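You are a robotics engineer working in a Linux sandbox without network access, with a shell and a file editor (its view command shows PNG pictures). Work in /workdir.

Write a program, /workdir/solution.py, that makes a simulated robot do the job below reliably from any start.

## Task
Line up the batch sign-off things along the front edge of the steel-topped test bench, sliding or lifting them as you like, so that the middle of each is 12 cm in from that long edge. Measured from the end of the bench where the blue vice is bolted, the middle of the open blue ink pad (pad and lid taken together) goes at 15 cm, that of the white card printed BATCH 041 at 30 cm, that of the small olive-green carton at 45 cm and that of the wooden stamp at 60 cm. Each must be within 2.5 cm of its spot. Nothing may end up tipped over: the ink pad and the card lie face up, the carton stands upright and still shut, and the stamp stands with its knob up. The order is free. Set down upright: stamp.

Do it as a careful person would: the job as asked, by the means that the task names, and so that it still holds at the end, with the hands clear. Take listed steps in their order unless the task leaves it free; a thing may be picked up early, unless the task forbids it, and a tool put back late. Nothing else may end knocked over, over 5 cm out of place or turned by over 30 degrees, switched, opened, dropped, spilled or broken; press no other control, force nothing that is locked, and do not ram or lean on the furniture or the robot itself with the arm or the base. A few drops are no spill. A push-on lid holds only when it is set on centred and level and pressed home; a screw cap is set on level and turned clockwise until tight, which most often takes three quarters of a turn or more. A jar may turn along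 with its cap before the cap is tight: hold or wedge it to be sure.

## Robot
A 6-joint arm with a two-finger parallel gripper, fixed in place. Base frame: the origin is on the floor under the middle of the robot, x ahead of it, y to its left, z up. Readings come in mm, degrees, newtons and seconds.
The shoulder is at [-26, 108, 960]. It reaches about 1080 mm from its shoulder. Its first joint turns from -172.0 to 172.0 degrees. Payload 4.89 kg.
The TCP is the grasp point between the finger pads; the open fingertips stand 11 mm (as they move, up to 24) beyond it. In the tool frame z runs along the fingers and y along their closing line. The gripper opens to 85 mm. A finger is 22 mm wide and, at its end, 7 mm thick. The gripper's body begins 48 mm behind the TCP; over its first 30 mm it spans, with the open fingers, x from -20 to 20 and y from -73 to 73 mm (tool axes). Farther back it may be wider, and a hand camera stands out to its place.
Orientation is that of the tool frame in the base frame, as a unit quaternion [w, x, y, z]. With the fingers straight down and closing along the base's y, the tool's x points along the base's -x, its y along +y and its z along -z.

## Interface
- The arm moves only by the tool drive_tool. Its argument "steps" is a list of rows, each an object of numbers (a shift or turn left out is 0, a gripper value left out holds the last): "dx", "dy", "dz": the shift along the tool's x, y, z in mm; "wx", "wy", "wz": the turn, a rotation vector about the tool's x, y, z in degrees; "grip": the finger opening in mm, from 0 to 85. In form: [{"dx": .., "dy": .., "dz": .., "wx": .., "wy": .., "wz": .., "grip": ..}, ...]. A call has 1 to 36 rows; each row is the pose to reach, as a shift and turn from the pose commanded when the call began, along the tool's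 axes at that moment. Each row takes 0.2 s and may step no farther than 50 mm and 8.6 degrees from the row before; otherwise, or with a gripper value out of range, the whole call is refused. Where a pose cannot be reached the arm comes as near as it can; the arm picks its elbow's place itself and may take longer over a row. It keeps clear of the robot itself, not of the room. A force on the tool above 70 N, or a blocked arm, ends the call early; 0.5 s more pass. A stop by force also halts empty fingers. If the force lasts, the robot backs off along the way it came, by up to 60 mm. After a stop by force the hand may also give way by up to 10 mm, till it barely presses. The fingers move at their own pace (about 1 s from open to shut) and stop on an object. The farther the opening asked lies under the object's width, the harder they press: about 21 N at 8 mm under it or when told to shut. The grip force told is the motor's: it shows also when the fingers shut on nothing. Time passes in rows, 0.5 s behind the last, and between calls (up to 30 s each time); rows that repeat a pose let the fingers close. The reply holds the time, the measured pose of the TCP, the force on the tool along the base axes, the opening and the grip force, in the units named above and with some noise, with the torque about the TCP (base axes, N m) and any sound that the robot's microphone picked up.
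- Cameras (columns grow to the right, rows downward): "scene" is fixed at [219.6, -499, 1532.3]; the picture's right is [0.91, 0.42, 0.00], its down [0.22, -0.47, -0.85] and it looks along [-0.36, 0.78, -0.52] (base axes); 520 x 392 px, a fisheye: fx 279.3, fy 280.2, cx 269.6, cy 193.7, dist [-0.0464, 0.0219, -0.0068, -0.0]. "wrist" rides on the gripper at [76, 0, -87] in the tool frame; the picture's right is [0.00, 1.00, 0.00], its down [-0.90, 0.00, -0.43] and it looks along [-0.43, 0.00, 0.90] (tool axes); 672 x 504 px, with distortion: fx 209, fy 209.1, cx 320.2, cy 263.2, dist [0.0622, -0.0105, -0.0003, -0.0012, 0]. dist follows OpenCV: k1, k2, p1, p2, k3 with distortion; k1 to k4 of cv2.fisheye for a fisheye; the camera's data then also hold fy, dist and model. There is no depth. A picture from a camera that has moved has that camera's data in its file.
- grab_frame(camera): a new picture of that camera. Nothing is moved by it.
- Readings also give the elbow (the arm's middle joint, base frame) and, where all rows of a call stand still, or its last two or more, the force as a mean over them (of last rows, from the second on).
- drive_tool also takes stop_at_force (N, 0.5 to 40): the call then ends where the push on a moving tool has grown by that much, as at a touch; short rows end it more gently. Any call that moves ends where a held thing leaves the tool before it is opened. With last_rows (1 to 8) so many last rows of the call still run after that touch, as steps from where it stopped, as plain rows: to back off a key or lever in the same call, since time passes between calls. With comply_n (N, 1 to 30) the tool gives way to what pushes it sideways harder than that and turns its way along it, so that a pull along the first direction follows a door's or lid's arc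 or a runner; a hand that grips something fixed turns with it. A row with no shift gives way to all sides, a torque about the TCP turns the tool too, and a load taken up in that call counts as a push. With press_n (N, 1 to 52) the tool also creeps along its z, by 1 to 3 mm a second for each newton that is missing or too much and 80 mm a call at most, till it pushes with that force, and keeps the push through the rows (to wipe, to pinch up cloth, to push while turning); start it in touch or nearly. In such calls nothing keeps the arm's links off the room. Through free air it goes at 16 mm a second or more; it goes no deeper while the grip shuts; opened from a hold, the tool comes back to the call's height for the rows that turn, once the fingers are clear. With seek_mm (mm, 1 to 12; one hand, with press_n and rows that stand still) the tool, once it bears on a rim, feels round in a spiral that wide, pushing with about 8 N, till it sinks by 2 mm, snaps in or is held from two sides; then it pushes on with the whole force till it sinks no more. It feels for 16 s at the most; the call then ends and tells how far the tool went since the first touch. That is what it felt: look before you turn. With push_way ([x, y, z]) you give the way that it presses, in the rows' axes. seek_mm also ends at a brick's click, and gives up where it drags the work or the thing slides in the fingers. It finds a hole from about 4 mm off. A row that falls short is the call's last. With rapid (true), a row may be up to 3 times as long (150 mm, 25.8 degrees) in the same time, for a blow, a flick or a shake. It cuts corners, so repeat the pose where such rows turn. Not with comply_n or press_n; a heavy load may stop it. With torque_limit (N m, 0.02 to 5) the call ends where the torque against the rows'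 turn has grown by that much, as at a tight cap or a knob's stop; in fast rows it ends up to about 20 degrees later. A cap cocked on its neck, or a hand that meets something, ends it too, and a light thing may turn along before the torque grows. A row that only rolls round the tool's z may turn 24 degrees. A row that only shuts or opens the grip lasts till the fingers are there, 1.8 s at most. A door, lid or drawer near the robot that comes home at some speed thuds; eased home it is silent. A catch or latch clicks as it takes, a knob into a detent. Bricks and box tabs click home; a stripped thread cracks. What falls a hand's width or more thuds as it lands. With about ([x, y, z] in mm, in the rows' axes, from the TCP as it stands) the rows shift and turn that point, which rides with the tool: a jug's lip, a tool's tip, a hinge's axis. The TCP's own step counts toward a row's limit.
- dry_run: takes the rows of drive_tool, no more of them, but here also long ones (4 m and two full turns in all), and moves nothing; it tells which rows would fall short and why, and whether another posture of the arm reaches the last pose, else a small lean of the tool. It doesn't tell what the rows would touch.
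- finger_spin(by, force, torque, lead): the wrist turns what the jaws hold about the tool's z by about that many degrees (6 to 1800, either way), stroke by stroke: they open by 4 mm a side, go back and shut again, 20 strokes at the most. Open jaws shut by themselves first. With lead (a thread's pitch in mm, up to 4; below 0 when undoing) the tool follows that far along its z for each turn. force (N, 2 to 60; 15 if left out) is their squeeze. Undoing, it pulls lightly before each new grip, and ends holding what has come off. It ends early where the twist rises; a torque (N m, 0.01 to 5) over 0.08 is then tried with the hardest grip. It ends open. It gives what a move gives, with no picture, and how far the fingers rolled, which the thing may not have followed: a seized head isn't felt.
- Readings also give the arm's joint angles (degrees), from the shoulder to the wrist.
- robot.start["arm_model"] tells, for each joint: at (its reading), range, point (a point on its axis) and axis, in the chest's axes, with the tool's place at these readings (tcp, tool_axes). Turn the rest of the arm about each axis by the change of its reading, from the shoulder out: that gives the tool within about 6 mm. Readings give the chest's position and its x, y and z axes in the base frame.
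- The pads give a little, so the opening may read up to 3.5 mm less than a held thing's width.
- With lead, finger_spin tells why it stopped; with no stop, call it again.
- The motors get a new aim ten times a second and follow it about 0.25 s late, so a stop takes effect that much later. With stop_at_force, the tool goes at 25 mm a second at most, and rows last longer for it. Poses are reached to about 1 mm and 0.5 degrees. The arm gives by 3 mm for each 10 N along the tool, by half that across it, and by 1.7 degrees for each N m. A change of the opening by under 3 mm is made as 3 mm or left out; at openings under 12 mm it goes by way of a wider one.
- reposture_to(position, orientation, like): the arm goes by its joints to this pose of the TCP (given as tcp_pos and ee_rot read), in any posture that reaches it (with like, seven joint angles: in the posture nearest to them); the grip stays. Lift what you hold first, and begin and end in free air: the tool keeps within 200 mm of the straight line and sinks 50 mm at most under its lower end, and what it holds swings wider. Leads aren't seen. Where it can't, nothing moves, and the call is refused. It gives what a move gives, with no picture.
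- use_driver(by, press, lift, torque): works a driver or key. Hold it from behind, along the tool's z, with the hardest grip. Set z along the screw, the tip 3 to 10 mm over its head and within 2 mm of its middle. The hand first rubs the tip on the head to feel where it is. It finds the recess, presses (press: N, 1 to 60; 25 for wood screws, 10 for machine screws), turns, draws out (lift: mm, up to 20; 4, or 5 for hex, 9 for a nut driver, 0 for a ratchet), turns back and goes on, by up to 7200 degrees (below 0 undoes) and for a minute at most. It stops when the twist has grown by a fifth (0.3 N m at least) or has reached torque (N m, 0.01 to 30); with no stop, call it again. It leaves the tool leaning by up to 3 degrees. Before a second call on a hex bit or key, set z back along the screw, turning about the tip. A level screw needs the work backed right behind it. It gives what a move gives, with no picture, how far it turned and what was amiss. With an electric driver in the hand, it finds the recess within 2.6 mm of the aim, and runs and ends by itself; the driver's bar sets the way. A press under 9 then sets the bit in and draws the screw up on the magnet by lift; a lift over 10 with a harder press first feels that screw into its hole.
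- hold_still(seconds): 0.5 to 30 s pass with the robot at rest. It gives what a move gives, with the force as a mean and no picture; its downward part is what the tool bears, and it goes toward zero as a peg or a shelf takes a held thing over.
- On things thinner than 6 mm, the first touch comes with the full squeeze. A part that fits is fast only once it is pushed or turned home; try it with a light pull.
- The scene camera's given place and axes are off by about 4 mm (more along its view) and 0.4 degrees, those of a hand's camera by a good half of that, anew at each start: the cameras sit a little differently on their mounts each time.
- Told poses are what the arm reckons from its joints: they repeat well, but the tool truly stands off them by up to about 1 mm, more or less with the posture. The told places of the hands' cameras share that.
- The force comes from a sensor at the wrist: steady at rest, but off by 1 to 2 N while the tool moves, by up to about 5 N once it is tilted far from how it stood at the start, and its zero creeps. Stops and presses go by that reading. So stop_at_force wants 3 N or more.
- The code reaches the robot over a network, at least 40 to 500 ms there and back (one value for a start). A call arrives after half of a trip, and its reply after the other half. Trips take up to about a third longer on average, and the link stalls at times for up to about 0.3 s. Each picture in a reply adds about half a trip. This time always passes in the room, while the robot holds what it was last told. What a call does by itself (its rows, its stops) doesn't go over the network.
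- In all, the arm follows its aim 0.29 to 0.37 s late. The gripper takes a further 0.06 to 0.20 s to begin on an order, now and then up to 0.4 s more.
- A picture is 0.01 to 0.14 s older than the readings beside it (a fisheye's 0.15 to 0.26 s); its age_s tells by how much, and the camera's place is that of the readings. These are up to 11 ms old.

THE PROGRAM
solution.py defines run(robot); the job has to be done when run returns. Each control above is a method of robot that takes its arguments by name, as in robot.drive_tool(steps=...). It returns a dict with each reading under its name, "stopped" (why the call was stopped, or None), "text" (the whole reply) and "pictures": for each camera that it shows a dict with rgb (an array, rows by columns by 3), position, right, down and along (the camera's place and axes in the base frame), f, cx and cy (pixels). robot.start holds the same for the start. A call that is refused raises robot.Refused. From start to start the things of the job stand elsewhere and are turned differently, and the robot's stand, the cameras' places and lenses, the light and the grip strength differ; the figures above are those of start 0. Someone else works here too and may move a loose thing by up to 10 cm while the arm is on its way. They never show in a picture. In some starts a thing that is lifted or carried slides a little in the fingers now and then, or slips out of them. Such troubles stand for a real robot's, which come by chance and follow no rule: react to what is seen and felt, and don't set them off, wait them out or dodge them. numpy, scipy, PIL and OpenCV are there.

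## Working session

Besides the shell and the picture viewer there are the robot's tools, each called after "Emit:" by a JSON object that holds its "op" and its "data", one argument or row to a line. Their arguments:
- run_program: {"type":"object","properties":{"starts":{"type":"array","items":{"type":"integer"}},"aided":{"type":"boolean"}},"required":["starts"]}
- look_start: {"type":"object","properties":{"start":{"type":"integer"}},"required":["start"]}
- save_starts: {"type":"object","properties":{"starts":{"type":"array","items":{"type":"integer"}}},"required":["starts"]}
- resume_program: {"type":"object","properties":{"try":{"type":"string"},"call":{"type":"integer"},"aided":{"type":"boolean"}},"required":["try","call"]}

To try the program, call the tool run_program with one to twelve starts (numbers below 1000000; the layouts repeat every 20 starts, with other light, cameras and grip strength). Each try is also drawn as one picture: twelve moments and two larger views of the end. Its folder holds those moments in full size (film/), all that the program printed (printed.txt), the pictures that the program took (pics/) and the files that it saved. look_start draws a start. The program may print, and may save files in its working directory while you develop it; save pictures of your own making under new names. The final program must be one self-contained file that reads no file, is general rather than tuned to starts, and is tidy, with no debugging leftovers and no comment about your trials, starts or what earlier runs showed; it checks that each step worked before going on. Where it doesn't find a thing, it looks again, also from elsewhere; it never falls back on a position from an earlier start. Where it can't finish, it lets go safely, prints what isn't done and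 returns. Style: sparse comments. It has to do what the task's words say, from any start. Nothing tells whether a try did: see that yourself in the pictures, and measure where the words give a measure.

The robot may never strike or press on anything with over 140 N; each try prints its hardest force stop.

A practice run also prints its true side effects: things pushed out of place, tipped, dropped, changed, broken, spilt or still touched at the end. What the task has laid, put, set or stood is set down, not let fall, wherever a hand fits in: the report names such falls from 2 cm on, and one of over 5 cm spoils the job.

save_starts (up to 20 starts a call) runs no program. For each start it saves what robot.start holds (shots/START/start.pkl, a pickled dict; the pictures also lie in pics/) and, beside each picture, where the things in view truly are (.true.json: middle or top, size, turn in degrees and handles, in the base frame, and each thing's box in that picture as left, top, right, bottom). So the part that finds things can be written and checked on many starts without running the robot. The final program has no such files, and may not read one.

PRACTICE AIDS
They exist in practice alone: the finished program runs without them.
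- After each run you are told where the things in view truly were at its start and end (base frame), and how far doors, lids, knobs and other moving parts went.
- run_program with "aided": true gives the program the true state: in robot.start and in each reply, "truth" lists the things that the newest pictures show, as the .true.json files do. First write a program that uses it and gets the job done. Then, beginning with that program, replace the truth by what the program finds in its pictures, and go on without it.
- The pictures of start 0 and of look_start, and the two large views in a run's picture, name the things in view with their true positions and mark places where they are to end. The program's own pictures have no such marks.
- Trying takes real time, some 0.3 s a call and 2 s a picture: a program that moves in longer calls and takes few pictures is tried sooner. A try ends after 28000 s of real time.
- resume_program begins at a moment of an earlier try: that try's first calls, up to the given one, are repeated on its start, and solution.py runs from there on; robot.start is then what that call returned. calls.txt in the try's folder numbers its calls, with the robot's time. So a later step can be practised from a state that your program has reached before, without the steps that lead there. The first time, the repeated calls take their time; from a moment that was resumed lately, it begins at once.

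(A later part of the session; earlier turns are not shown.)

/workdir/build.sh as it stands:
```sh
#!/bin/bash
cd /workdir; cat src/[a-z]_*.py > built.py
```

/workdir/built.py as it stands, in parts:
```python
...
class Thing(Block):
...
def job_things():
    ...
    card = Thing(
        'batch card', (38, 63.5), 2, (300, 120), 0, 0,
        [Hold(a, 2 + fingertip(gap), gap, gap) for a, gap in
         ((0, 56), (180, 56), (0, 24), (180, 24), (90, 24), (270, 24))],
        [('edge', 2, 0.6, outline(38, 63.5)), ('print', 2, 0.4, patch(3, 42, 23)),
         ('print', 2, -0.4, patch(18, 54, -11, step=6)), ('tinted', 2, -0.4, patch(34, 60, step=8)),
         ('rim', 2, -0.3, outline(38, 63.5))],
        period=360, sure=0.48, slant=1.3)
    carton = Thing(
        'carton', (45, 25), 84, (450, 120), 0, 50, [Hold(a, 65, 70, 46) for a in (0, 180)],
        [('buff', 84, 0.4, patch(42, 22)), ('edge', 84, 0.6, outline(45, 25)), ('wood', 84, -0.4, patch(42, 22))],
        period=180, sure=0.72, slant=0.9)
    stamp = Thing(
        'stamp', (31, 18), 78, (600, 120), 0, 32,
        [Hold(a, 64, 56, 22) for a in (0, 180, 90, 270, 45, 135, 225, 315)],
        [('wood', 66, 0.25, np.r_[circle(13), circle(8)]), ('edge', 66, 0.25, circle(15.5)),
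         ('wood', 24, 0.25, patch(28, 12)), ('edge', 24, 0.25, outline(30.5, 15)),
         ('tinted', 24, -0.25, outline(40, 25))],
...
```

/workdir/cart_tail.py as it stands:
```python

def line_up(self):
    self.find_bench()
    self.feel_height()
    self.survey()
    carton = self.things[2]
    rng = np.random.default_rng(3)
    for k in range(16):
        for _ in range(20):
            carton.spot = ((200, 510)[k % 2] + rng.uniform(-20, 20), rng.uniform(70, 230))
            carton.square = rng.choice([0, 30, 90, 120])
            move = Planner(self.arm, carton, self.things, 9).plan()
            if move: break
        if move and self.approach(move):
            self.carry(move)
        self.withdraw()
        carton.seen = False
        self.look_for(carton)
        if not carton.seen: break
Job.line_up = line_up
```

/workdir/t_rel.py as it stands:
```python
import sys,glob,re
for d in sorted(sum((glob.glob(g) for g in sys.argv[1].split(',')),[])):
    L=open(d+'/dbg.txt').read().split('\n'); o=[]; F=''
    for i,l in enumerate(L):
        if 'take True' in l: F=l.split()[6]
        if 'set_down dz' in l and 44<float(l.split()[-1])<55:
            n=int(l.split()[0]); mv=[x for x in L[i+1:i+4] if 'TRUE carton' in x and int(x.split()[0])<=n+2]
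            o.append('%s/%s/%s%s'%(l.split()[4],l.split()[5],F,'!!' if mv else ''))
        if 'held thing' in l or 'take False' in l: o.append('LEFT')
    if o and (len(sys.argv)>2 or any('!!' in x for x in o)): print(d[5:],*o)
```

```bash
cd /workdir; sed -i 's/Hold(a, 65, 70, 46)/Hold(a, 73, 70, 44)/' src/b_things.py; ./build.sh; cat built.py cart_tail.py debug_tail.py > solution.py; grep -n "Hold(a, 73" solution.py
```

```text
152:        'carton', (45, 25), 84, (450, 120), 0, 50, [Hold(a, 73, 70, 44) for a in (0, 180)],
```

Emit:
{"op": "run_program", "data": {
  "starts": [9,21,26],
  "aided": true
}}

```text
start 9: the program ran to its end; ended at 722 s after 308 calls; force stops 0; side effects: none; picture: runs/020_start9/film.png
truly, at the start (base frame, mm): ink pad middle [792.0, 269.0, 828.0], turned -110.0 degrees; front of the test bench top [919.0, 141.0, 820.0], turned -135.0 degrees; batch card middle [593.0, 550.0, 821.0], turned -115.0 degrees; small carton middle [707.0, 410.0, 861.0], turned -105.0 degrees; rubber stamp middle [873.0, 156.0, 859.0], turned -95.0 degrees; vice crank middle [520.0, 788.0, 914.0], turned to 0.0 degrees (shut 0.0, open 2520.0)
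truly, at the end (base frame, mm): ink pad middle [792.0, 269.0, 828.0], turned -110.0 degrees; front of the test bench top [919.0, 141.0, 820.0], turned -135.0 degrees; batch card middle [593.0, 550.0, 821.0], turned -115.0 degrees; small carton middle [693.0, 373.0, 861.0], turned 135.0 degrees; rubber stamp middle [873.0, 156.0, 859.0], turned -95.0 degrees; small carton flap middle [693.0, 373.0, 904.0], turned to 0.6 degrees (shut 0.0, open 100.0); reject tray middle [810.0, 569.0, 840.0], turned -135.0 degrees; rejected valve middle [800.0, 566.0, 831.0], turned -37.0 degrees; pass tray middle [902.0, 477.0, 840.0], turned -135.0 degrees; passed valve middle [880.0, 504.0, 831.0], turned -53.0 degrees; passed valve middle [898.0, 483.0, 831.0], turned -47.0 degrees; rejected valve middle [787.0, 592.0, 831.0], turned -40.0 degrees; passed valve middle [921.0, 467.0, 831.0], turned -46.0 degrees; capped sample valve middle [987.0, 396.0, 862.0], turned -135.0 degrees; dust cap middle [1021.0, 362.0, 889.0], turned -135.0 degrees; capped sample valve middle [1021.0, 362.0, 862.0], turned -135.0 degrees
truly, parts that move: vice crank turns from 0 (shut) to 2520 (open) degrees: 0 at the start, 0 to 0 on the way, 0 at the end; small carton flap turns from 0 (shut) to 100 (open) degrees: -0 at the start, -0 to 0.9 on the way, 0.6 at the end; bench scale tare button slides from 0 (shut) to 2 (open) mm: -0 at the start, -0 to -0 on the way, -0 at the end; vice jaw slides from 0 (shut) to 28 (open) mm: 0 at the start, 0 to 0 on the way, 0 at the end; top bench drawer slides from 0 (shut) to 380 (open) mm: 0 at the start, 0 to 0 on the way, 0 at the end; tally button slides from 0 (shut) to 4 (open) mm: -0 at the start, -0 to -0 on the way, -0 at the end; tally zero button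 slides from 0 (shut) to 4 (open) mm: -0 at the start, -0 to -0 on the way, -0 at the end; top left parts drawer slides from 0 (shut) to 110 (open) mm: 0 at the start, 0 to 0 on the way, 0 at the end
Not done: the ink pad is 515 mm from its spot.
Not done: the batch card is 76 mm from its spot.
The carton is in place, 2 mm from its spot.
Not done: the stamp is 204 mm from its spot.

start 21: the program ran to its end; ended at 547 s after 242 calls; force stops 0; side effects: none; picture: runs/020_start21/film.png
truly, at the start (base frame, mm): ink pad middle [756.0, 262.0, 828.0], turned -110.0 degrees; front of the test bench top [884.0, 106.0, 820.0], turned -135.0 degrees; batch card middle [588.0, 470.0, 821.0], turned -115.0 degrees; small carton middle [672.0, 375.0, 861.0], turned -105.0 degrees; rubber stamp middle [817.0, 84.0, 859.0], turned -95.0 degrees; small carton flap middle [672.0, 375.0, 904.0], turned to -0.0 degrees (shut 0.0, open 100.0)
truly, at the end (base frame, mm): ink pad middle [756.0, 262.0, 828.0], turned -110.0 degrees; front of the test bench top [884.0, 106.0, 820.0], turned -135.0 degrees; batch card middle [588.0, 470.0, 821.0], turned -115.0 degrees; small carton middle [655.0, 365.0, 861.0], turned 45.0 degrees; rubber stamp middle [817.0, 84.0, 859.0], turned -95.0 degrees; small carton flap middle [654.0, 365.0, 904.0], turned to 0.5 degrees (shut 0.0, open 100.0); reject tray middle [774.0, 534.0, 840.0], turned -135.0 degrees; rejected valve middle [764.0, 530.0, 831.0], turned -37.0 degrees; rejected valve middle [751.0, 556.0, 831.0], turned -40.0 degrees; passed valve middle [845.0, 469.0, 831.0], turned -53.0 degrees; pass tray middle [866.0, 442.0, 840.0], turned -135.0 degrees; passed valve middle [863.0, 448.0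, 831.0], turned -47.0 degrees; passed valve middle [886.0, 432.0, 831.0], turned -46.0 degrees; bench scale tare button middle [689.0, 632.0, 839.0], slid to -0.0 (shut 0.0, open 2.0); dust cap middle [952.0, 361.0, 889.0], turned -135.0 degrees; capped sample valve middle [952.0, 361.0, 862.0], turned -135.0 degrees
truly, parts that move: small carton flap turns from 0 (shut) to 100 (open) degrees: -0 at the start, -0 to 1.2 on the way, 0.5 at the end; vice crank turns from 0 (shut) to 2520 (open) degrees: 0 at the start, 0 to 0 on the way, 0 at the end; bench scale tare button slides from 0 (shut) to 2 (open) mm: -0 at the start, -0 to -0 on the way, -0 at the end; vice jaw slides from 0 (shut) to 28 (open) mm: 0 at the start, 0 to 0 on the way, 0 at the end; top bench drawer slides from 0 (shut) to 380 (open) mm: 0 at the start, 0 to 0 on the way, 0 at the end; tally button slides from 0 (shut) to 4 (open) mm: -0 at the start, -0 to -0 on the way, -0 at the end
Not done: the ink pad is 496 mm from its spot.
Not done: the batch card is 94 mm from its spot.
The carton is in place, 4 mm from its spot.
Not done: the stamp is 221 mm from its spot.

start 26: the program ran to its end; ended at 336 s after 163 calls; force stops 0; side effects: none; picture: runs/020_start26/film.png
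truly, at the start (base frame, mm): ink pad middle [745.0, 231.0, 828.0], turned -110.0 degrees; front of the test bench top [919.0, 142.0, 820.0], turned -135.0 degrees; batch card middle [587.0, 481.0, 821.0], turned -115.0 degrees; small carton middle [635.0, 345.0, 861.0], turned -105.0 degrees; rubber stamp middle [855.0, 50.0, 859.0], turned -95.0 degrees
truly, at the end (base frame, mm): ink pad middle [745.0, 231.0, 828.0], turned -110.0 degrees; front of the test bench top [919.0, 142.0, 820.0], turned -135.0 degrees; batch card middle [587.0, 481.0, 821.0], turned -115.0 degrees; small carton middle [732.0, 420.0, 861.0], turned -46.0 degrees; rubber stamp middle [855.0, 50.0, 859.0], turned -95.0 degrees; small carton flap middle [732.0, 421.0, 904.0], turned to 0.7 degrees (shut 0.0, open 100.0); reject tray middle [810.0, 569.0, 840.0], turned -135.0 degrees; rejected valve middle [799.0, 566.0, 831.0], turned -37.0 degrees; passed valve middle [880.0, 504.0, 831.0], turned -53.0 degrees; pass tray middle [901.0, 477.0, 840.0], turned -135.0 degrees; passed valve middle [898.0, 483.0, 831.0], turned -47.0 degrees; rejected valve middle [787.0, 592.0, 831.0], turned -40.0 degrees; passed valve middle [921.0, 467.0, 831.0], turned -46.0 degrees; dust cap middle [987.0, 396.0, 889.0], turned -135.0 degrees; bench scale tare button middle [724.0, 668.0, 839.0], slid to -0.0 (shut 0.0, open 2.0); capped sample valve middle [987.0, 396.0, 862.0], turned -135.0 degrees
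truly, parts that move: small carton flap turns from 0 (shut) to 100 (open) degrees: -0 at the start, -0 to 1.1 on the way, 0.7 at the end; vice crank turns from 0 (shut) to 2520 (open) degrees: 0 at the start, 0 to 0 on the way, 0 at the end; bench scale tare button slides from 0 (shut) to 2 (open) mm: -0 at the start, -0 to -0 on the way, -0 at the end; vice jaw slides from 0 (shut) to 28 (open) mm: 0 at the start, 0 to 0 on the way, 0 at the end; top bench drawer slides from 0 (shut) to 380 (open) mm: 0 at the start, 0 to 0 on the way, 0 at the end; tally button slides from 0 (shut) to 4 (open) mm: -0 at the start, -0 to -0 on the way, -0 at the end; tally zero button slides from 0 (shut) to 4 (open) mm: -0 at the start, -0 to -0 on the way, -0 at the end; gauge lifting knob slides from 0 (shut) to 40 (open) mm: -0 at the start, -0 to -0 on the way, -0 at the end
Not done: the ink pad is 515 mm from its spot.
Not done: the batch card is 72 mm from its spot.
The carton is in place, 3 mm from its spot.
Not done: the stamp is 284 mm from its spot.
```

```bash
cd /workdir; python3 t_rel.py 'runs/020_*' all
```

```text
020_start21 0.5/49.5/18.8 3.2/49.3/19.0 0.5/49.5/19.6 3.2/49.3/19.4 0.1/49.3/18.7 0.3/49.5/19.4 0.4/49.3/18.5 3.9/49.3/18.5 0.4/49.3/18.9 0.3/49.3/18.6 0.0/49.3/18.1 0.4/49.5/19.6 0.3/49.3/19.7
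020_start26 0.3/49.2/20.5 0.2/49.2/20.7 3.4/49.2/24.3 0.8/49.2/20.5 4.6/49.2/20.2 0.4/49.2/20.8 0.1/49.2/21.2 0.5/49.2/21.4
020_start9 0.5/49.2/18.9 11.4/49.2/18.9 -0.2/49.2/18.7 0.0/49.6/18.0 0.1/49.2/18.7 0.1/49.6/17.6 0.3/49.2/18.4 0.1/49.6/18.1 0.5/49.2/18.3 12.3/49.2/18.4 6.7/49.2/18.2 -0.2/49.6/18.5 0.3/49.2/19.1 4.7/49.2/19.0 12.1/49.2/18.4 5.1/49.2/18.2
```

```bash
cd /workdir; grep -v "choose\|approach" runs/020_start9/dbg.txt | cut -c1-200 | grep -B5 -A2 "dz 1[12]"
```

```text
 29   75.3 set_down dz 0.5 49.2
 42  101.8 take True 74.0 49.6 18.9 [0.0, 0.3, 2.1]
 43  104.0   TRUE carton [186. 105.   0.   0.   0.] -> [185. 105.   0.   0.  11.]
 44  111.9   TRUE carton [185. 105.   0.   0.  11.] -> [515.  83. -60.   1.   0.]
 45  113.5     stop: stopped in row 4: the force on the tool chang [648.5, 342.3, 904.0] [0.6, -0.2, 0.1] 49.2
 45  113.5 set_down dz 11.4 49.2
 58  137.1 take True 73.0 49.2 18.7 [-0.2, -0.1, 0.1]
 59  139.2   TRUE carton [516.  83. -61.   0.   0.] -> [516.  83. -61.   0.  11.]
--
187  440.3 take True 73.7 49.2 18.4 [0.2, -0.2, 2.7]
188  442.5   TRUE carton [205. 143.   0.   0.   0.] -> [204. 144.   0.   1.   6.]
189  447.8   TRUE carton [204. 144.   0.   1.   6.] -> [416.  86.  15.   0.   7.]
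190  453.2   TRUE carton [416.  86.  15.   0.   7.] -> [495. 180. -60.   1.   0.]
191  454.7     stop: stopped in row 4: the force on the tool chang [702.8, 428.4, 904.6] [0.1, 0.6, 0.1] 49.2
191  454.7 set_down dz 12.3 49.2
204  477.8 take True 72.4 49.6 18.2 [0.1, 0.5, 0.0]
205  480.0   TRUE carton [496. 180. -60.   0.   0.] -> [496. 180. -59.   0.  11.]
--
279  649.6 take True 73.1 49.2 18.4 [0.3, 0.2, 0.9]
280  651.8   TRUE carton [521. 103. -90.   0.   0.] -> [522. 103. -90.   0.  11.]
281  657.5   TRUE carton [522. 103. -90.   0.  11.] -> [295.  63. 168.   1.   2.]
282  663.1   TRUE carton [295.  63. 168.   1.   2.] -> [ 217.  175. -180.    1.    0.]
283  664.7     stop: stopped in row 3: the force on the tool chang [502.5, 620.1, 903.8] [0.3, 0.5, 0.5] 49.2
283  664.7 set_down dz 12.1 49.2
299  699.7 take True 73.1 49.6 18.2 [-0.1, 0.0, 0.3]
300  701.8   TRUE carton [ 217.  173. -180.    0.    0.] -> [ 217.  173. -180.    0.   12.]
```

```bash
cd /workdir; python3 - <<'E'
s=open('src/b_things.py').read()
s=s.replace("""    carton = Thing(
""","""    # The carton is held high, with the pads reaching past its top edge.
    carton = Thing(
""")
open('src/b_things.py','w').write(s)
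E
./build.sh; cp built.py solution.py; awk 'length>120' solution.py | wc -l; python3 -m pyflakes solution.py 2>&1 | head; python3 - <<'E'
import ast,re
src=open('/workdir/solution.py').read()
t=ast.parse(src)
names=[n.name for n in ast.walk(t) if isinstance(n,(ast.FunctionDef,ast.ClassDef))]+[x.id for n in t.body if isinstance(n,ast.Assign) for tt in n.targets for x in ast.walk(tt) if isinstance(x,ast.Name)]
for n in set(names):
    if len(re.findall(r'\b'+n+r'\b',src))<2: print('unused',n)
E
cat > endcheck.py <<'E'
import sys,re,numpy as np
# usage: paste "truly, at the end" lines on stdin, each preceded by "start N"
C={**{k:(191,615) for k in (0,1,4,8,19)},2:(191,686),14:(191,686),3:(262,686),13:(262,686),16:(262,686),5:(262,615),**{k:(226,651) for k in (6,7,9,10)},11:(297,651),12:(226,580),17:(226,580),15:(156,650),18:(226,721)}
G=[(191,-21),(297,-127),(403,-233),(509,-339)]
for l in sys.stdin:
    a=l.split()
    if not a: continue
    s=int(a[0]); v=np.array(a[1:],float).reshape(4,2)
    print(s,np.hypot(*(v-C[s%20]-np.array(G)).T).round(1))
E
```

```text
0
python3.13: No module named pyflakes
unused run
```

Emit:
{"op": "run_program", "data": {
  "starts": [100,101,102,103,104,105,106,107,108,109]
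}}

```text
start 100: the program ran to its end; ended at 280 s after 113 calls; force stops 0; side effects: none; picture: runs/021_start100/film.png
truly, at the start (base frame, mm): ink pad middle [756.0, 262.0, 828.0], turned -110.0 degrees; front of the test bench top [884.0, 106.0, 820.0], turned -135.0 degrees; batch card middle [563.0, 535.0, 821.0], turned -115.0 degrees; small carton middle [668.0, 410.0, 861.0], turned -105.0 degrees; rubber stamp middle [795.0, 91.0, 859.0], turned -95.0 degrees; small carton flap middle [668.0, 411.0, 904.0], turned to -0.0 degrees (shut 0.0, open 100.0)
truly, at the end (base frame, mm): ink pad middle [385.0, 587.0, 828.0], turned -135.0 degrees; front of the test bench top [884.0, 106.0, 820.0], turned -135.0 degrees; batch card middle [489.0, 482.0, 821.0], turned -135.0 degrees; small carton middle [594.0, 378.0, 861.0], turned -135.0 degrees; rubber stamp middle [699.0, 271.0, 859.0], turned -49.0 degrees; vice crank middle [484.0, 753.0, 914.0], turned to 0.0 degrees (shut 0.0, open 2520.0); vice jaw middle [573.0, 842.0, 874.0], slid to 0.0 (shut 0.0, open 28.0); small carton flap middle [595.0, 378.0, 904.0], turned to 0.4 degrees (shut 0.0, open 100.0); bench scale middle [711.0, 732.0, 829.0], turned -45.0 degrees; rejected valve middle [764.0, 530.0, 831.0], turned -37.0 degrees; reject tray middle [774.0, 534.0, 840.0], turned -135.0 degrees; top bench drawer middle [557.0, 570.0, 615.0], slid to 0.0 (shut 0.0, open 380.0)
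truly, parts that move: small carton flap turns from 0 (shut) to 100 (open) degrees: -0 at the start, -0 to 0.4 on the way, 0.4 at the end; vice crank turns from 0 (shut) to 2520 (open) degrees: 0 at the start, 0 to 0 on the way, 0 at the end; bench scale tare button slides from 0 (shut) to 2 (open) mm: -0 at the start, -0 to -0 on the way, -0 at the end; vice jaw slides from 0 (shut) to 28 (open) mm: 0 at the start, 0 to 0 on the way, 0 at the end; tally button slides from 0 (shut) to 4 (open) mm: -0 at the start, -0 to -0 on the way, -0 at the end; tally zero button slides from 0 (shut) to 4 (open) mm: -0 at the start, -0 to -0 on the way, -0 at the end; top bench drawer slides from 0 (shut) to 380 (open) mm: 0 at the start, 0 to 0 on the way, 0 at the end; middle bench drawer slides from 0 (shut) to 380 (open) mm: 0 at the start, 0 to 0 on the way, 0 at the end
The ink pad is in place, 4 mm from its spot.
The batch card is in place, 1 mm from its spot.
The carton is in place, 1 mm from its spot.
The stamp is in place, 2 mm from its spot.

start 101: the program ran to its end; ended at 255 s after 123 calls; force stops 0; side effects: none; picture: runs/021_start101/film.png
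truly, at the start (base frame, mm): ink pad middle [756.0, 262.0, 828.0], turned -110.0 degrees; front of the test bench top [884.0, 106.0, 820.0], turned -135.0 degrees; batch card middle [588.0, 470.0, 821.0], turned -115.0 degrees; small carton middle [672.0, 375.0, 861.0], turned -105.0 degrees; rubber stamp middle [817.0, 84.0, 859.0], turned -95.0 degrees; vice crank middle [484.0, 753.0, 914.0], turned to 0.0 degrees (shut 0.0, open 2520.0)
truly, at the end (base frame, mm): ink pad middle [383.0, 588.0, 828.0], turned -135.0 degrees; front of the test bench top [884.0, 106.0, 820.0], turned -135.0 degrees; batch card middle [491.0, 486.0, 821.0], turned -135.0 degrees; small carton middle [593.0, 379.0, 861.0], turned -135.0 degrees; rubber stamp middle [699.0, 272.0, 859.0], turned -46.0 degrees; vice crank middle [484.0, 753.0, 914.0], turned to 0.0 degrees (shut 0.0, open 2520.0); vice jaw middle [573.0, 842.0, 874.0], slid to 0.0 (shut 0.0, open 28.0); small carton flap middle [593.0, 379.0, 904.0], turned to 0.7 degrees (shut 0.0, open 100.0); bench scale middle [711.0, 732.0, 829.0], turned -45.0 degrees; rejected valve middle [764.0, 530.0, 831.0], turned -37.0 degrees; reject tray middle [774.0, 534.0, 840.0], turned -135.0 degrees; top bench drawer middle [557.0, 570.0, 615.0], slid to 0.0 (shut 0.0, open 380.0)
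truly, parts that move: vice crank turns from 0 (shut) to 2520 (open) degrees: 0 at the start, 0 to 0 on the way, 0 at the end; small carton flap turns from 0 (shut) to 100 (open) degrees: -0 at the start, -0 to 0.7 on the way, 0.7 at the end; bench scale tare button slides from 0 (shut) to 2 (open) mm: -0 at the start, -0 to -0 on the way, -0 at the end; vice jaw slides from 0 (shut) to 28 (open) mm: 0 at the start, 0 to 0 on the way, 0 at the end; tally button slides from 0 (shut) to 4 (open) mm: -0 at the start, -0 to -0 on the way, -0 at the end; tally zero button slides from 0 (shut) to 4 (open) mm: -0 at the start, -0 to -0 on the way, -0 at the end; gauge lifting knob slides from 0 (shut) to 40 (open) mm: -0 at the start, -0 to -0 on the way, -0 at the end; top bench drawer slides from 0 (shut) to 380 (open) mm: 0 at the start, 0 to 0 on the way, 0 at the end
The ink pad is in place, 1 mm from its spot.
The batch card is in place, 4 mm from its spot.
The carton is in place, 2 mm from its spot.
The stamp is in place, 2 mm from its spot.

start 102: the program ran to its end; ended at 222 s after 100 calls; force stops 0; side effects: none; picture: runs/021_start102/film.png
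truly, at the start (base frame, mm): ink pad middle [756.0, 333.0, 828.0], turned -110.0 degrees; front of the test bench top [884.0, 177.0, 820.0], turned -135.0 degrees; batch card middle [571.0, 612.0, 821.0], turned -115.0 degrees; small carton middle [684.0, 502.0, 861.0], turned -105.0 degrees; rubber stamp middle [776.0, 134.0, 859.0], turned -95.0 degrees; vice crank middle [484.0, 824.0, 914.0], turned to 0.0 degrees (shut 0.0, open 2520.0)
truly, at the end (base frame, mm): ink pad middle [381.0, 661.0, 828.0], turned -135.0 degrees; front of the test bench top [884.0, 177.0, 820.0], turned -135.0 degrees; batch card middle [489.0, 558.0, 821.0], turned -135.0 degrees; small carton middle [591.0, 450.0, 861.0], turned -135.0 degrees; rubber stamp middle [699.0, 343.0, 859.0], turned -47.0 degrees; vice crank middle [484.0, 824.0, 914.0], turned to 0.0 degrees (shut 0.0, open 2520.0); vice jaw middle [573.0, 913.0, 874.0], slid to 0.0 (shut 0.0, open 28.0); small carton flap middle [592.0, 450.0, 904.0], turned to -0.0 degrees (shut 0.0, open 100.0); bench scale middle [710.0, 803.0, 829.0], turned -45.0 degrees; rejected valve middle [764.0, 601.0, 831.0], turned -37.0 degrees; reject tray middle [774.0, 605.0, 840.0], turned -135.0 degrees; top bench drawer middle [557.0, 641.0, 615.0], slid to 0.0 (shut 0.0, open 380.0)
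truly, parts that move: vice crank turns from 0 (shut) to 2520 (open) degrees: 0 at the start, 0 to 0 on the way, 0 at the end; small carton flap turns from 0 (shut) to 100 (open) degrees: -0 at the start, -0 to -0 on the way, -0 at the end; bench scale tare button slides from 0 (shut) to 2 (open) mm: -0 at the start, -0 to -0 on the way, -0 at the end; vice jaw slides from 0 (shut) to 28 (open) mm: 0 at the start, 0 to 0 on the way, 0 at the end; tally button slides from 0 (shut) to 4 (open) mm: -0 at the start, -0 to -0 on the way, -0 at the end; tally zero button slides from 0 (shut) to 4 (open) mm: -0 at the start, -0 to -0 on the way, -0 at the end; top bench drawer slides from 0 (shut) to 380 (open) mm: 0 at the start, 0 to 0 on the way, 0 at the end; middle bench drawer slides from 0 (shut) to 380 (open) mm: 0 at the start, 0 to 0 on the way, 0 at the end
The ink pad is in place, 1 mm from its spot.
The batch card is in place, 8 mm from its spot.
The carton is in place, 5 mm from its spot.
The stamp is in place, 2 mm from its spot.

start 103: the program ran to its end; ended at 206 s after 100 calls; force stops 0; side effects: none; picture: runs/021_start103/film.png
truly, at the start (base frame, mm): ink pad middle [827.0, 333.0, 828.0], turned -110.0 degrees; front of the test bench top [955.0, 177.0, 820.0], turned -135.0 degrees; batch card middle [625.0, 612.0, 821.0], turned -115.0 degrees; small carton middle [742.0, 446.0, 861.0], turned -105.0 degrees; rubber stamp middle [788.0, 188.0, 859.0], turned -95.0 degrees; small carton flap middle [743.0, 446.0, 904.0], turned to -0.0 degrees (shut 0.0, open 100.0)
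truly, at the end (base frame, mm): ink pad middle [453.0, 660.0, 828.0], turned -135.0 degrees; front of the test bench top [955.0, 177.0, 820.0], turned -135.0 degrees; batch card middle [562.0, 559.0, 821.0], turned -135.0 degrees; small carton middle [664.0, 449.0, 861.0], turned -135.0 degrees; rubber stamp middle [772.0, 341.0, 859.0], turned -49.0 degrees; vice crank middle [555.0, 824.0, 914.0], turned to 0.0 degrees (shut 0.0, open 2520.0); vice jaw middle [644.0, 913.0, 874.0], slid to 0.0 (shut 0.0, open 28.0); small carton flap middle [665.0, 449.0, 904.0], turned to 0.4 degrees (shut 0.0, open 100.0); bench scale middle [781.0, 803.0, 829.0], turned -45.0 degrees; rejected valve middle [835.0, 601.0, 831.0], turned -37.0 degrees; reject tray middle [845.0, 605.0, 840.0], turned -135.0 degrees; top bench drawer middle [628.0, 641.0, 615.0], slid to 0.0 (shut 0.0, open 380.0)
truly, parts that move: small carton flap turns from 0 (shut) to 100 (open) degrees: -0 at the start, -0 to 0.4 on the way, 0.4 at the end; vice crank turns from 0 (shut) to 2520 (open) degrees: 0 at the start, 0 to 0 on the way, 0 at the end; bench scale tare button slides from 0 (shut) to 2 (open) mm: -0 at the start, -0 to -0 on the way, -0 at the end; vice jaw slides from 0 (shut) to 28 (open) mm: 0 at the start, 0 to 0 on the way, 0 at the end; tally button slides from 0 (shut) to 4 (open) mm: -0 at the start, -0 to -0 on the way, -0 at the end; top bench drawer slides from 0 (shut) to 380 (open) mm: 0 at the start, 0 to 0 on the way, 0 at the end
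The ink pad is in place, 0 mm from its spot.
The batch card is in place, 6 mm from its spot.
The carton is in place, 1 mm from its spot.
The stamp is in place, 1 mm from its spot.

start 104: the program ran to its end; ended at 271 s after 122 calls; force stops 0; side effects: none; picture: runs/021_start104/film.png
truly, at the start (base frame, mm): ink pad middle [782.0, 229.0, 828.0], turned -110.0 degrees; front of the test bench top [884.0, 106.0, 820.0], turned -135.0 degrees; batch card middle [556.0, 476.0, 821.0], turned -115.0 degrees; small carton middle [672.0, 375.0, 861.0], turned -105.0 degrees; rubber stamp middle [849.0, 91.0, 859.0], turned -95.0 degrees
truly, at the end (base frame, mm): ink pad middle [383.0, 589.0, 828.0], turned -135.0 degrees; front of the test bench top [884.0, 106.0, 820.0], turned -135.0 degrees; batch card middle [489.0, 485.0, 821.0], turned -134.0 degrees; small carton middle [593.0, 379.0, 861.0], turned -135.0 degrees; rubber stamp middle [697.0, 271.0, 859.0], turned -44.0 degrees; vice crank middle [484.0, 753.0, 914.0], turned to 0.0 degrees (shut 0.0, open 2520.0); vice jaw middle [573.0, 842.0, 874.0], slid to 0.0 (shut 0.0, open 28.0); small carton flap middle [593.0, 379.0, 904.0], turned to 0.2 degrees (shut 0.0, open 100.0); bench scale middle [710.0, 732.0, 829.0], turned -45.0 degrees; rejected valve middle [764.0, 530.0, 831.0], turned -37.0 degrees; reject tray middle [774.0, 534.0, 840.0], turned -135.0 degrees; top bench drawer middle [557.0, 570.0, 615.0], slid to 0.0 (shut 0.0, open 380.0)
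truly, parts that move: small carton flap turns from 0 (shut) to 100 (open) degrees: -0 at the start, -0 to 0.2 on the way, 0.2 at the end; vice crank turns from 0 (shut) to 2520 (open) degrees: 0 at the start, 0 to 0 on the way, 0 at the end; bench scale tare button slides from 0 (shut) to 2 (open) mm: -0 at the start, -0 to -0 on the way, -0 at the end; vice jaw slides from 0 (shut) to 28 (open) mm: 0 at the start, 0 to 0 on the way, 0 at the end; tally button slides from 0 (shut) to 4 (open) mm: -0 at the start, -0 to -0 on the way, -0 at the end; tally zero button slides from 0 (shut) to 4 (open) mm: -0 at the start, -0 to -0 on the way, -0 at the end; top bench drawer slides from 0 (shut) to 380 (open) mm: 0 at the start, 0 to 0 on the way, 0 at the end; gauge lifting knob slides from 0 (shut) to 40 (open) mm: -0 at the start, -0 to -0 on the way, -0 at the end
The ink pad is in place, 1 mm from its spot.
The batch card is in place, 3 mm from its spot.
The carton is in place, 2 mm from its spot.
The stamp is in place, 3 mm from its spot.

start 105: the program ran to its end; ended at 210 s after 98 calls; force stops 0; side effects: none; picture: runs/021_start105/film.png
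truly, at the start (base frame, mm): ink pad middle [827.0, 262.0, 828.0], turned -110.0 degrees; front of the test bench top [955.0, 106.0, 820.0], turned -135.0 degrees; batch card middle [638.0, 557.0, 821.0], turned -115.0 degrees; small carton middle [724.0, 450.0, 861.0], turned -105.0 degrees; rubber stamp middle [870.0, 111.0, 859.0], turned -95.0 degrees
truly, at the end (base frame, mm): ink pad middle [453.0, 592.0, 828.0], turned -135.0 degrees; front of the test bench top [955.0, 106.0, 820.0], turned -135.0 degrees; batch card middle [558.0, 489.0, 821.0], turned -134.0 degrees; small carton middle [663.0, 383.0, 861.0], turned -135.0 degrees; rubber stamp middle [772.0, 273.0, 859.0], turned -45.0 degrees; vice crank middle [555.0, 753.0, 914.0], turned to 0.0 degrees (shut 0.0, open 2520.0); vice jaw middle [644.0, 842.0, 874.0], slid to 0.0 (shut 0.0, open 28.0); small carton flap middle [663.0, 383.0, 904.0], turned to 0.6 degrees (shut 0.0, open 100.0); bench scale middle [781.0, 732.0, 829.0], turned -45.0 degrees; rejected valve middle [835.0, 530.0, 831.0], turned -37.0 degrees; reject tray middle [845.0, 534.0, 840.0], turned -135.0 degrees; top bench drawer middle [628.0, 570.0, 615.0], slid to 0.0 (shut 0.0, open 380.0)
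truly, parts that move: small carton flap turns from 0 (shut) to 100 (open) degrees: -0 at the start, -0 to 0.6 on the way, 0.6 at the end; vice crank turns from 0 (shut) to 2520 (open) degrees: 0 at the start, 0 to 0 on the way, 0 at the end; bench scale tare button slides from 0 (shut) to 2 (open) mm: -0 at the start, -0 to -0 on the way, -0 at the end; vice jaw slides from 0 (shut) to 28 (open) mm: 0 at the start, 0 to 0 on the way, 0 at the end; tally button slides from 0 (shut) to 4 (open) mm: -0 at the start, -0 to -0 on the way, -0 at the end; tally zero button slides from 0 (shut) to 4 (open) mm: -0 at the start, -0 to -0 on the way, -0 at the end; top bench drawer slides from 0 (shut) to 380 (open) mm: 0 at the start, 0 to 0 on the way, 0 at the end; middle bench drawer slides from 0 (shut) to 380 (open) mm: 0 at the start, 0 to 0 on the way, 0 at the end
The ink pad is in place, 1 mm from its spot.
The batch card is in place, 8 mm from its spot.
The carton is in place, 6 mm from its spot.
The stamp is in place, 1 mm from its spot.

start 106: the program ran to its end; ended at 403 s after 160 calls; force stops 0; side effects: none; picture: runs/021_start106/film.png
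truly, at the start (base frame, mm): ink pad middle [745.0, 231.0, 828.0], turned -110.0 degrees; front of the test bench top [919.0, 142.0, 820.0], turned -135.0 degrees; batch card middle [587.0, 481.0, 821.0], turned -115.0 degrees; small carton middle [635.0, 345.0, 861.0], turned -105.0 degrees; rubber stamp middle [855.0, 50.0, 859.0], turned -95.0 degrees; small carton flap middle [635.0, 346.0, 904.0], turned to -0.0 degrees (shut 0.0, open 100.0)
truly, at the end (base frame, mm): ink pad middle [416.0, 624.0, 828.0], turned -135.0 degrees; front of the test bench top [919.0, 142.0, 820.0], turned -135.0 degrees; batch card middle [525.0, 520.0, 821.0], turned -134.0 degrees; small carton middle [628.0, 415.0, 861.0], turned -135.0 degrees; vice crank middle [520.0, 789.0, 914.0], turned to 0.0 degrees (shut 0.0, open 2520.0); vice jaw middle [608.0, 877.0, 874.0], slid to 0.0 (shut 0.0, open 28.0); small carton flap middle [628.0, 416.0, 904.0], turned to 0.2 degrees (shut 0.0, open 100.0); bench scale middle [746.0, 767.0, 829.0], turned -45.0 degrees; rejected valve middle [799.0, 566.0, 831.0], turned -37.0 degrees; reject tray middle [810.0, 569.0, 840.0], turned -135.0 degrees
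truly, parts that move: small carton flap turns from 0 (shut) to 100 (open) degrees: -0 at the start, -0 to 0.2 on the way, 0.2 at the end; vice crank turns from 0 (shut) to 2520 (open) degrees: 0 at the start, 0 to 0 on the way, 0 at the end; bench scale tare button slides from 0 (shut) to 2 (open) mm: -0 at the start, -0 to -0 on the way, -0 at the end; vice jaw slides from 0 (shut) to 28 (open) mm: 0 at the start, 0 to 0 on the way, 0 at the end; tally button slides from 0 (shut) to 4 (open) mm: -0 at the start, -0 to -0 on the way, -0 at the end; tally zero button slides from 0 (shut) to 4 (open) mm: -0 at the start, -0 to -0 on the way, -0 at the end; gauge lifting knob slides from 0 (shut) to 40 (open) mm: -0 at the start, -0 to -0 on the way, -0 at the end; top bench drawer slides from 0 (shut) to 380 (open) mm: 0 at the start, 0 to 0 on the way, 0 at the end
The ink pad is in place, 2 mm from its spot.
The batch card is in place, 4 mm from its spot.
The carton is in place, 4 mm from its spot.
The stamp is in place, 3 mm from its spot.

start 107: the program ran to its end; ended at 280 s after 112 calls; force stops 0; side effects: none; picture: runs/021_start107/film.png
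truly, at the start (base frame, mm): ink pad middle [792.0, 297.0, 828.0], turned -110.0 degrees; front of the test bench top [919.0, 142.0, 820.0], turned -135.0 degrees; batch card middle [578.0, 484.0, 821.0], turned -115.0 degrees; small carton middle [707.0, 410.0, 861.0], turned -105.0 degrees; rubber stamp middle [865.0, 57.0, 859.0], turned -95.0 degrees
truly, at the end (base frame, mm): ink pad middle [416.0, 625.0, 828.0], turned -136.0 degrees; front of the test bench top [919.0, 142.0, 820.0], turned -135.0 degrees; batch card middle [530.0, 522.0, 821.0], turned -134.0 degrees; small carton middle [628.0, 417.0, 861.0], turned -135.0 degrees; rubber stamp middle [734.0, 309.0, 859.0], turned -45.0 degrees; small carton flap middle [628.0, 417.0, 904.0], turned to 0.6 degrees (shut 0.0, open 100.0); vice crank middle [520.0, 789.0, 914.0], turned to 0.0 degrees (shut 0.0, open 2520.0); bench scale tare button middle [724.0, 668.0, 839.0], slid to -0.0 (shut 0.0, open 2.0); rejected valve middle [787.0, 592.0, 831.0], turned -40.0 degrees; rejected valve middle [799.0, 566.0, 831.0], turned -37.0 degrees; reject tray middle [810.0, 569.0, 840.0], turned -135.0 degrees; bench scale middle [746.0, 767.0, 829.0], turned -45.0 degrees; vice jaw middle [608.0, 877.0, 874.0], slid to 0.0 (shut 0.0, open 28.0); passed valve middle [880.0, 504.0, 831.0], turned -53.0 degrees; pass tray middle [901.0, 477.0, 840.0], turned -135.0 degrees; passed valve middle [898.0, 483.0, 831.0], turned -47.0 degrees
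truly, parts that move: small carton flap turns from 0 (shut) to 100 (open) degrees: -0 at the start, -0 to 0.7 on the way, 0.6 at the end; vice crank turns from 0 (shut) to 2520 (open) degrees: 0 at the start, 0 to 0 on the way, 0 at the end; bench scale tare button slides from 0 (shut) to 2 (open) mm: -0 at the start, -0 to -0 on the way, -0 at the end; vice jaw slides from 0 (shut) to 28 (open) mm: 0 at the start, 0 to 0 on the way, 0 at the end; tally button slides from 0 (shut) to 4 (open) mm: -0 at the start, -0 to -0 on the way, -0 at the end; tally zero button slides from 0 (shut) to 4 (open) mm: -0 at the start, -0 to -0 on the way, -0 at the end; top bench drawer slides from 0 (shut) to 380 (open) mm: 0 at the start, 0 to 0 on the way, 0 at the end; top left parts drawer slides from 0 (shut) to 110 (open) mm: 0 at the start, 0 to 0 on the way, 0 at the end
The ink pad is in place, 3 mm from its spot.
The batch card is in place, 7 mm from its spot.
The carton is in place, 6 mm from its spot.
The stamp is in place, 3 mm from its spot.

start 108: the program ran to its end; ended at 345 s after 131 calls; force stops 0; side effects: none; picture: runs/021_start108/film.png
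truly, at the start (base frame, mm): ink pad middle [756.0, 262.0, 828.0], turned -110.0 degrees; front of the test bench top [884.0, 106.0, 820.0], turned -135.0 degrees; batch card middle [576.0, 492.0, 821.0], turned -115.0 degrees; small carton middle [664.0, 398.0, 861.0], turned -105.0 degrees; rubber stamp middle [848.0, 135.0, 859.0], turned -95.0 degrees; small carton flap middle [664.0, 399.0, 904.0], turned to -0.0 degrees (shut 0.0, open 100.0)
truly, at the end (base frame, mm): ink pad middle [384.0, 590.0, 828.0], turned -136.0 degrees; front of the test bench top [884.0, 106.0, 820.0], turned -135.0 degrees; batch card middle [489.0, 487.0, 821.0], turned 47.0 degrees; small carton middle [595.0, 379.0, 861.0], turned -135.0 degrees; rubber stamp middle [703.0, 272.0, 859.0], turned -49.0 degrees; vice crank middle [484.0, 753.0, 914.0], turned to 0.0 degrees (shut 0.0, open 2520.0); vice jaw middle [573.0, 842.0, 874.0], slid to 0.0 (shut 0.0, open 28.0); small carton flap middle [595.0, 380.0, 904.0], turned to -0.0 degrees (shut 0.0, open 100.0); bench scale middle [710.0, 732.0, 829.0], turned -45.0 degrees; rejected valve middle [764.0, 530.0, 831.0], turned -37.0 degrees; reject tray middle [774.0, 534.0, 840.0], turned -135.0 degrees; top bench drawer middle [557.0, 570.0, 615.0], slid to 0.0 (shut 0.0, open 380.0)
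truly, parts that move: small carton flap turns from 0 (shut) to 100 (open) degrees: -0 at the start, -0 to -0 on the way, -0 at the end; vice crank turns from 0 (shut) to 2520 (open) degrees: 0 at the start, 0 to 0 on the way, 0 at the end; bench scale tare button slides from 0 (shut) to 2 (open) mm: -0 at the start, -0 to -0 on the way, -0 at the end; vice jaw slides from 0 (shut) to 28 (open) mm: 0 at the start, 0 to 0 on the way, 0 at the end; tally button slides from 0 (shut) to 4 (open) mm: -0 at the start, -0 to -0 on the way, -0 at the end; tally zero button slides from 0 (shut) to 4 (open) mm: -0 at the start, -0 to -0 on the way, -0 at the end; gauge lifting knob slides from 0 (shut) to 40 (open) mm: -0 at the start, -0 to -0 on the way, -0 at the end; top bench drawer slides from 0 (shut) to 380 (open) mm: 0 at the start, 0 to 0 on the way, 0 at the end
The ink pad is in place, 1 mm from its spot.
The batch card is in place, 3 mm from its spot.
The carton is in place, 3 mm from its spot.
The stamp is in place, 2 mm from its spot.

start 109: the program ran to its end; ended at 306 s after 136 calls; force stops 0; side effects: none; picture: runs/021_start109/film.png
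truly, at the start (base frame, mm): ink pad middle [792.0, 269.0, 828.0], turned -110.0 degrees; front of the test bench top [919.0, 141.0, 820.0], turned -135.0 degrees; batch card middle [593.0, 550.0, 821.0], turned -115.0 degrees; small carton middle [707.0, 410.0, 861.0], turned -105.0 degrees; rubber stamp middle [873.0, 156.0, 859.0], turned -95.0 degrees; small carton flap middle [707.0, 411.0, 904.0], turned to -0.0 degrees (shut 0.0, open 100.0)
truly, at the end (base frame, mm): ink pad middle [414.0, 623.0, 828.0], turned 45.0 degrees; front of the test bench top [919.0, 141.0, 820.0], turned -135.0 degrees; batch card middle [526.0, 520.0, 821.0], turned -134.0 degrees; small carton middle [630.0, 411.0, 861.0], turned -136.0 degrees; rubber stamp middle [733.0, 307.0, 859.0], turned -47.0 degrees; vice crank middle [520.0, 788.0, 914.0], turned to 0.0 degrees (shut 0.0, open 2520.0); vice jaw middle [609.0, 877.0, 874.0], slid to 0.0 (shut 0.0, open 28.0); small carton flap middle [630.0, 411.0, 905.0], turned to 0.8 degrees (shut 0.0, open 100.0); bench scale middle [746.0, 767.0, 829.0], turned -45.0 degrees; rejected valve middle [787.0, 592.0, 831.0], turned -40.0 degrees; rejected valve middle [800.0, 566.0, 831.0], turned -37.0 degrees; reject tray middle [810.0, 569.0, 840.0], turned -135.0 degrees; top bench drawer middle [592.0, 605.0, 615.0], slid to 0.0 (shut 0.0, open 380.0)
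truly, parts that move: small carton flap turns from 0 (shut) to 100 (open) degrees: -0 at the start, -0 to 0.8 on the way, 0.8 at the end; vice crank turns from 0 (shut) to 2520 (open) degrees: 0 at the start, 0 to 0 on the way, 0 at the end; bench scale tare button slides from 0 (shut) to 2 (open) mm: -0 at the start, -0 to -0 on the way, -0 at the end; vice jaw slides from 0 (shut) to 28 (open) mm: 0 at the start, 0 to 0 on the way, 0 at the end; tally button slides from 0 (shut) to 4 (open) mm: -0 at the start, -0 to -0 on the way, -0 at the end; top bench drawer slides from 0 (shut) to 380 (open) mm: 0 at the start, 0 to 0 on the way, 0 at the end; tally zero button slides from 0 (shut) to 4 (open) mm: -0 at the start, -0 to -0 on the way, -0 at the end
The ink pad is in place, 4 mm from its spot.
The batch card is in place, 4 mm from its spot.
The carton is in place, 1 mm from its spot.
The stamp is in place, 4 mm from its spot.
```

```bash
cd /workdir; python3 endcheck.py <<'E'
100 385 587 489 482 594 378 699 271
101 383 588 491 486 593 379 699 272
102 381 661 489 558 591 450 699 343
103 453 660 562 559 664 449 772 341
104 383 589 489 485 593 379 697 271
105 453 592 558 489 663 383 772 273
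106 416 624 525 520 628 415 0 0
107 416 625 530 522 628 417 734 309
108 384 590 489 487 595 379 703 272
109 414 623 526 520 630 411 733 307
E
ls runs/021_start106/pics | tail -8; tail -30 runs/021_start106/calls.txt | cut -c1-200
```

```text
100 [7.6 6.1 4.  5.1]
101 [6.1 3.6 3.2 4.1]
102 [4.1 1.4 4.2 4.1]
103 [5.  3.  4.1 6.1]
104 [5.1 3.2 3.2 5.8]
105 [2.  1.4 2.2 3.2]
106 [  6.1   4.5   3.2 798.5]
107 [5.1 7.3 1.4 3.2]
108 [4.5 1.4 3.2 5. ]
109 [7.6 5.  7.1 5.4]
179_wrist.json
179_wrist.png
181_wrist.json
181_wrist.png
195_wrist.json
195_wrist.png
197_wrist.json
197_wrist.png
131 335.1 s drive_tool
132 337.3 s drive_tool
133 340.2 s drive_tool
134 342.4 s drive_tool
135 343.9 s drive_tool
136 345.9 s drive_tool
137 350.0 s drive_tool
138 351.5 s drive_tool
139 351.7 s grab_frame
140 356.6 s drive_tool
141 356.9 s grab_frame
142 361.2 s drive_tool
143 364.4 s drive_tool
144 364.7 s grab_frame
145 367.5 s drive_tool
146 367.9 s grab_frame
147 369.7 s drive_tool
148 371.6 s drive_tool
149 374.6 s drive_tool
150 377.1 s drive_tool
151 379.2 s drive_tool
152 385.3 s drive_tool
153 387.7 s drive_tool
154 389.4 s drive_tool
155 391.7 s drive_tool
156 395.8 s drive_tool
157 397.2 s drive_tool
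158 397.5 s grab_frame
159 402.8 s drive_tool
160 403.0 s grab_frame
```

View /workdir/runs/021_start106/film.png

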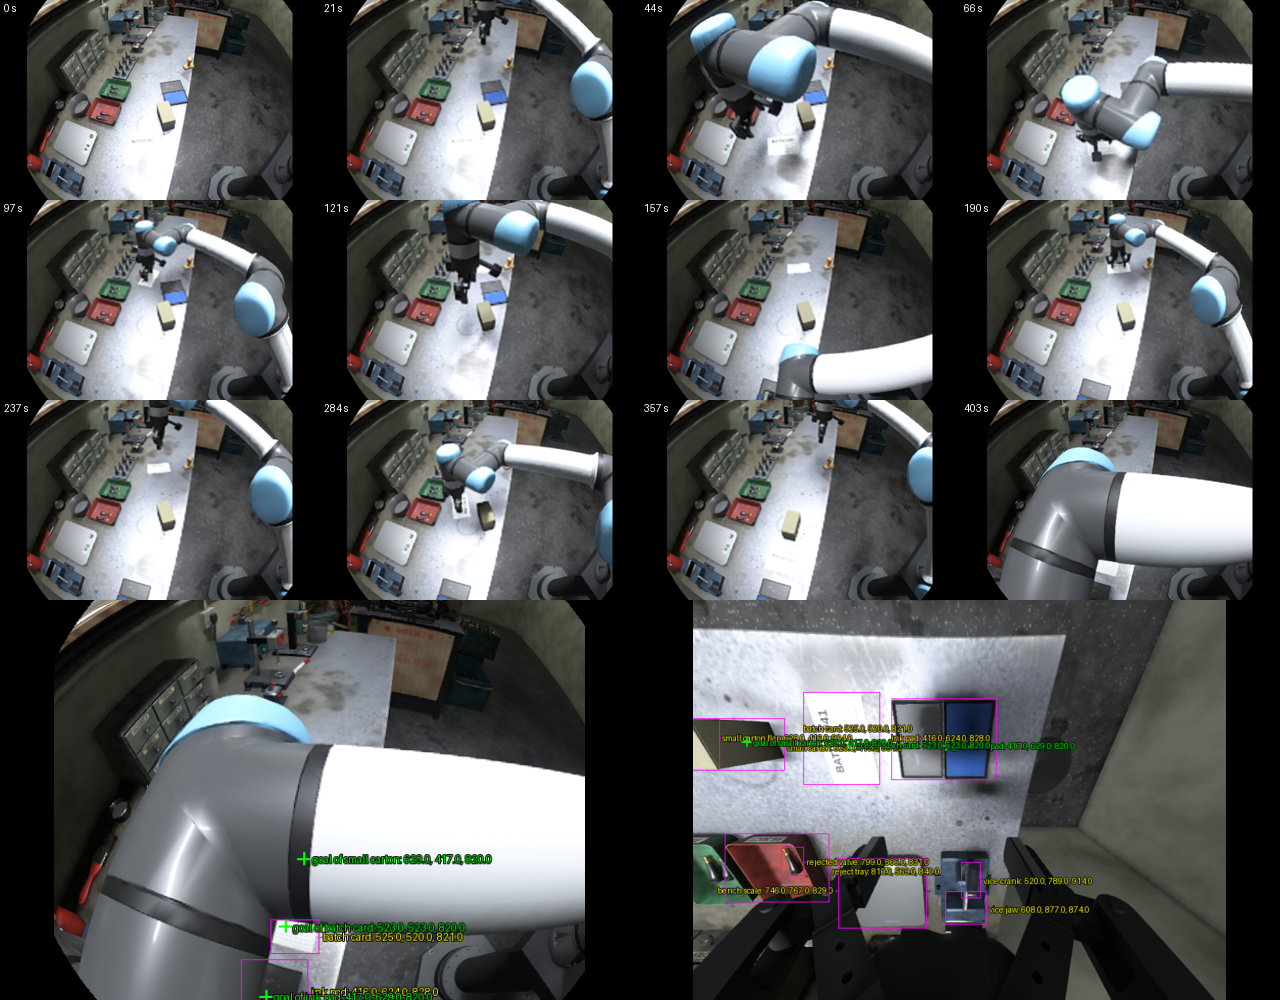

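View /workdir/runs/021_start106/pics/195_wrist.png

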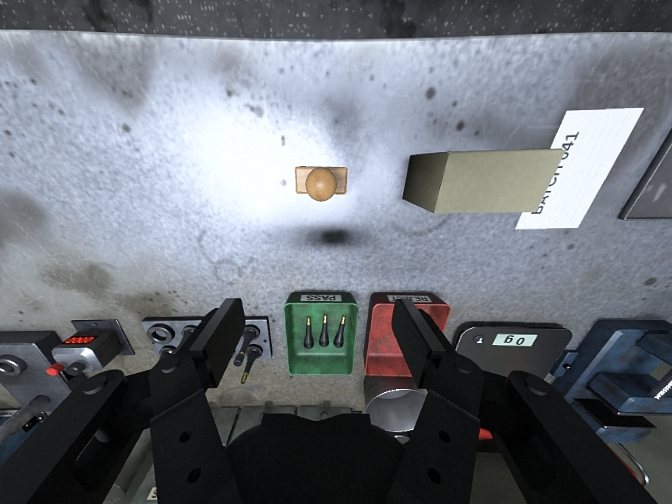

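```bash
cd /workdir; cat runs/021_start106/pics/195_wrist.json; ls runs/021_start106/film; cat runs/021_start106/calls.txt | awk '{print $1,$2,$4}' | sed -n 60,130p | tr '\n' ';'
```

```text
{"position": [721.7, 295.4, 1105.6], "right": [-0.7065, 0.7078, -0.0014], "down": [0.6374, 0.6371, 0.4333], "along": [0.3076, 0.3052, -0.9012], "f": 209.0, "cx": 320.2, "cy": 263.2, "fy": 209.1, "dist": [0.0622, -0.0105, -0.0003, -0.0012, 0], "model": "radial", "age_s": 0.025}00_0s.png
01_21s.png
02_44s.png
03_66s.png
04_97s.png
05_121s.png
06_157s.png
07_190s.png
08_237s.png
09_284s.png
10_357s.png
11_403s.png
60 161.3 drive_tool;61 163.5 drive_tool;62 163.8 grab_frame;63 168.1 drive_tool;64 168.3 grab_frame;65 173.1 drive_tool;66 173.5 grab_frame;67 178.4 drive_tool;68 178.6 grab_frame;69 183.1 drive_tool;70 183.3 grab_frame;71 185.2 drive_tool;72 186.9 drive_tool;73 190.1 drive_tool;74 190.3 grab_frame;75 192.8 drive_tool;76 194.2 drive_tool;77 196.7 drive_tool;78 201.0 drive_tool;79 202.6 drive_tool;80 202.9 grab_frame;81 207.3 drive_tool;82 207.6 grab_frame;83 211.4 drive_tool;84 211.7 grab_frame;85 217.7 drive_tool;86 217.9 grab_frame;87 222.4 drive_tool;88 222.7 grab_frame;89 224.7 drive_tool;90 226.5 drive_tool;91 229.4 drive_tool;92 229.8 grab_frame;93 232.2 drive_tool;94 233.7 drive_tool;95 237.2 drive_tool;96 239.1 drive_tool;97 239.4 grab_frame;98 243.5 drive_tool;99 243.8 grab_frame;100 247.6 drive_tool;101 247.9 grab_frame;102 253.7 drive_tool;103 254.0 grab_frame;104 258.5 drive_tool;105 258.8 grab_frame;106 260.6 drive_tool;107 262.3 drive_tool;108 265.4 drive_tool;109 265.7 grab_frame;110 268.4 drive_tool;111 276.2 drive_tool;112 283.9 drive_tool;113 291.5 drive_tool;114 299.2 drive_tool;115 301.6 drive_tool;116 304.3 drive_tool;117 308.5 drive_tool;118 309.9 drive_tool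;119 310.3 grab_frame;120 313.9 drive_tool;121 314.3 grab_frame;122 318.7 drive_tool;123 318.9 grab_frame;124 323.6 drive_tool;125 323.9 grab_frame;126 326.6 drive_tool;127 327.0 grab_frame;128 328.6 drive_tool;129 330.2 drive_tool;130 333.0 drive_tool;
```

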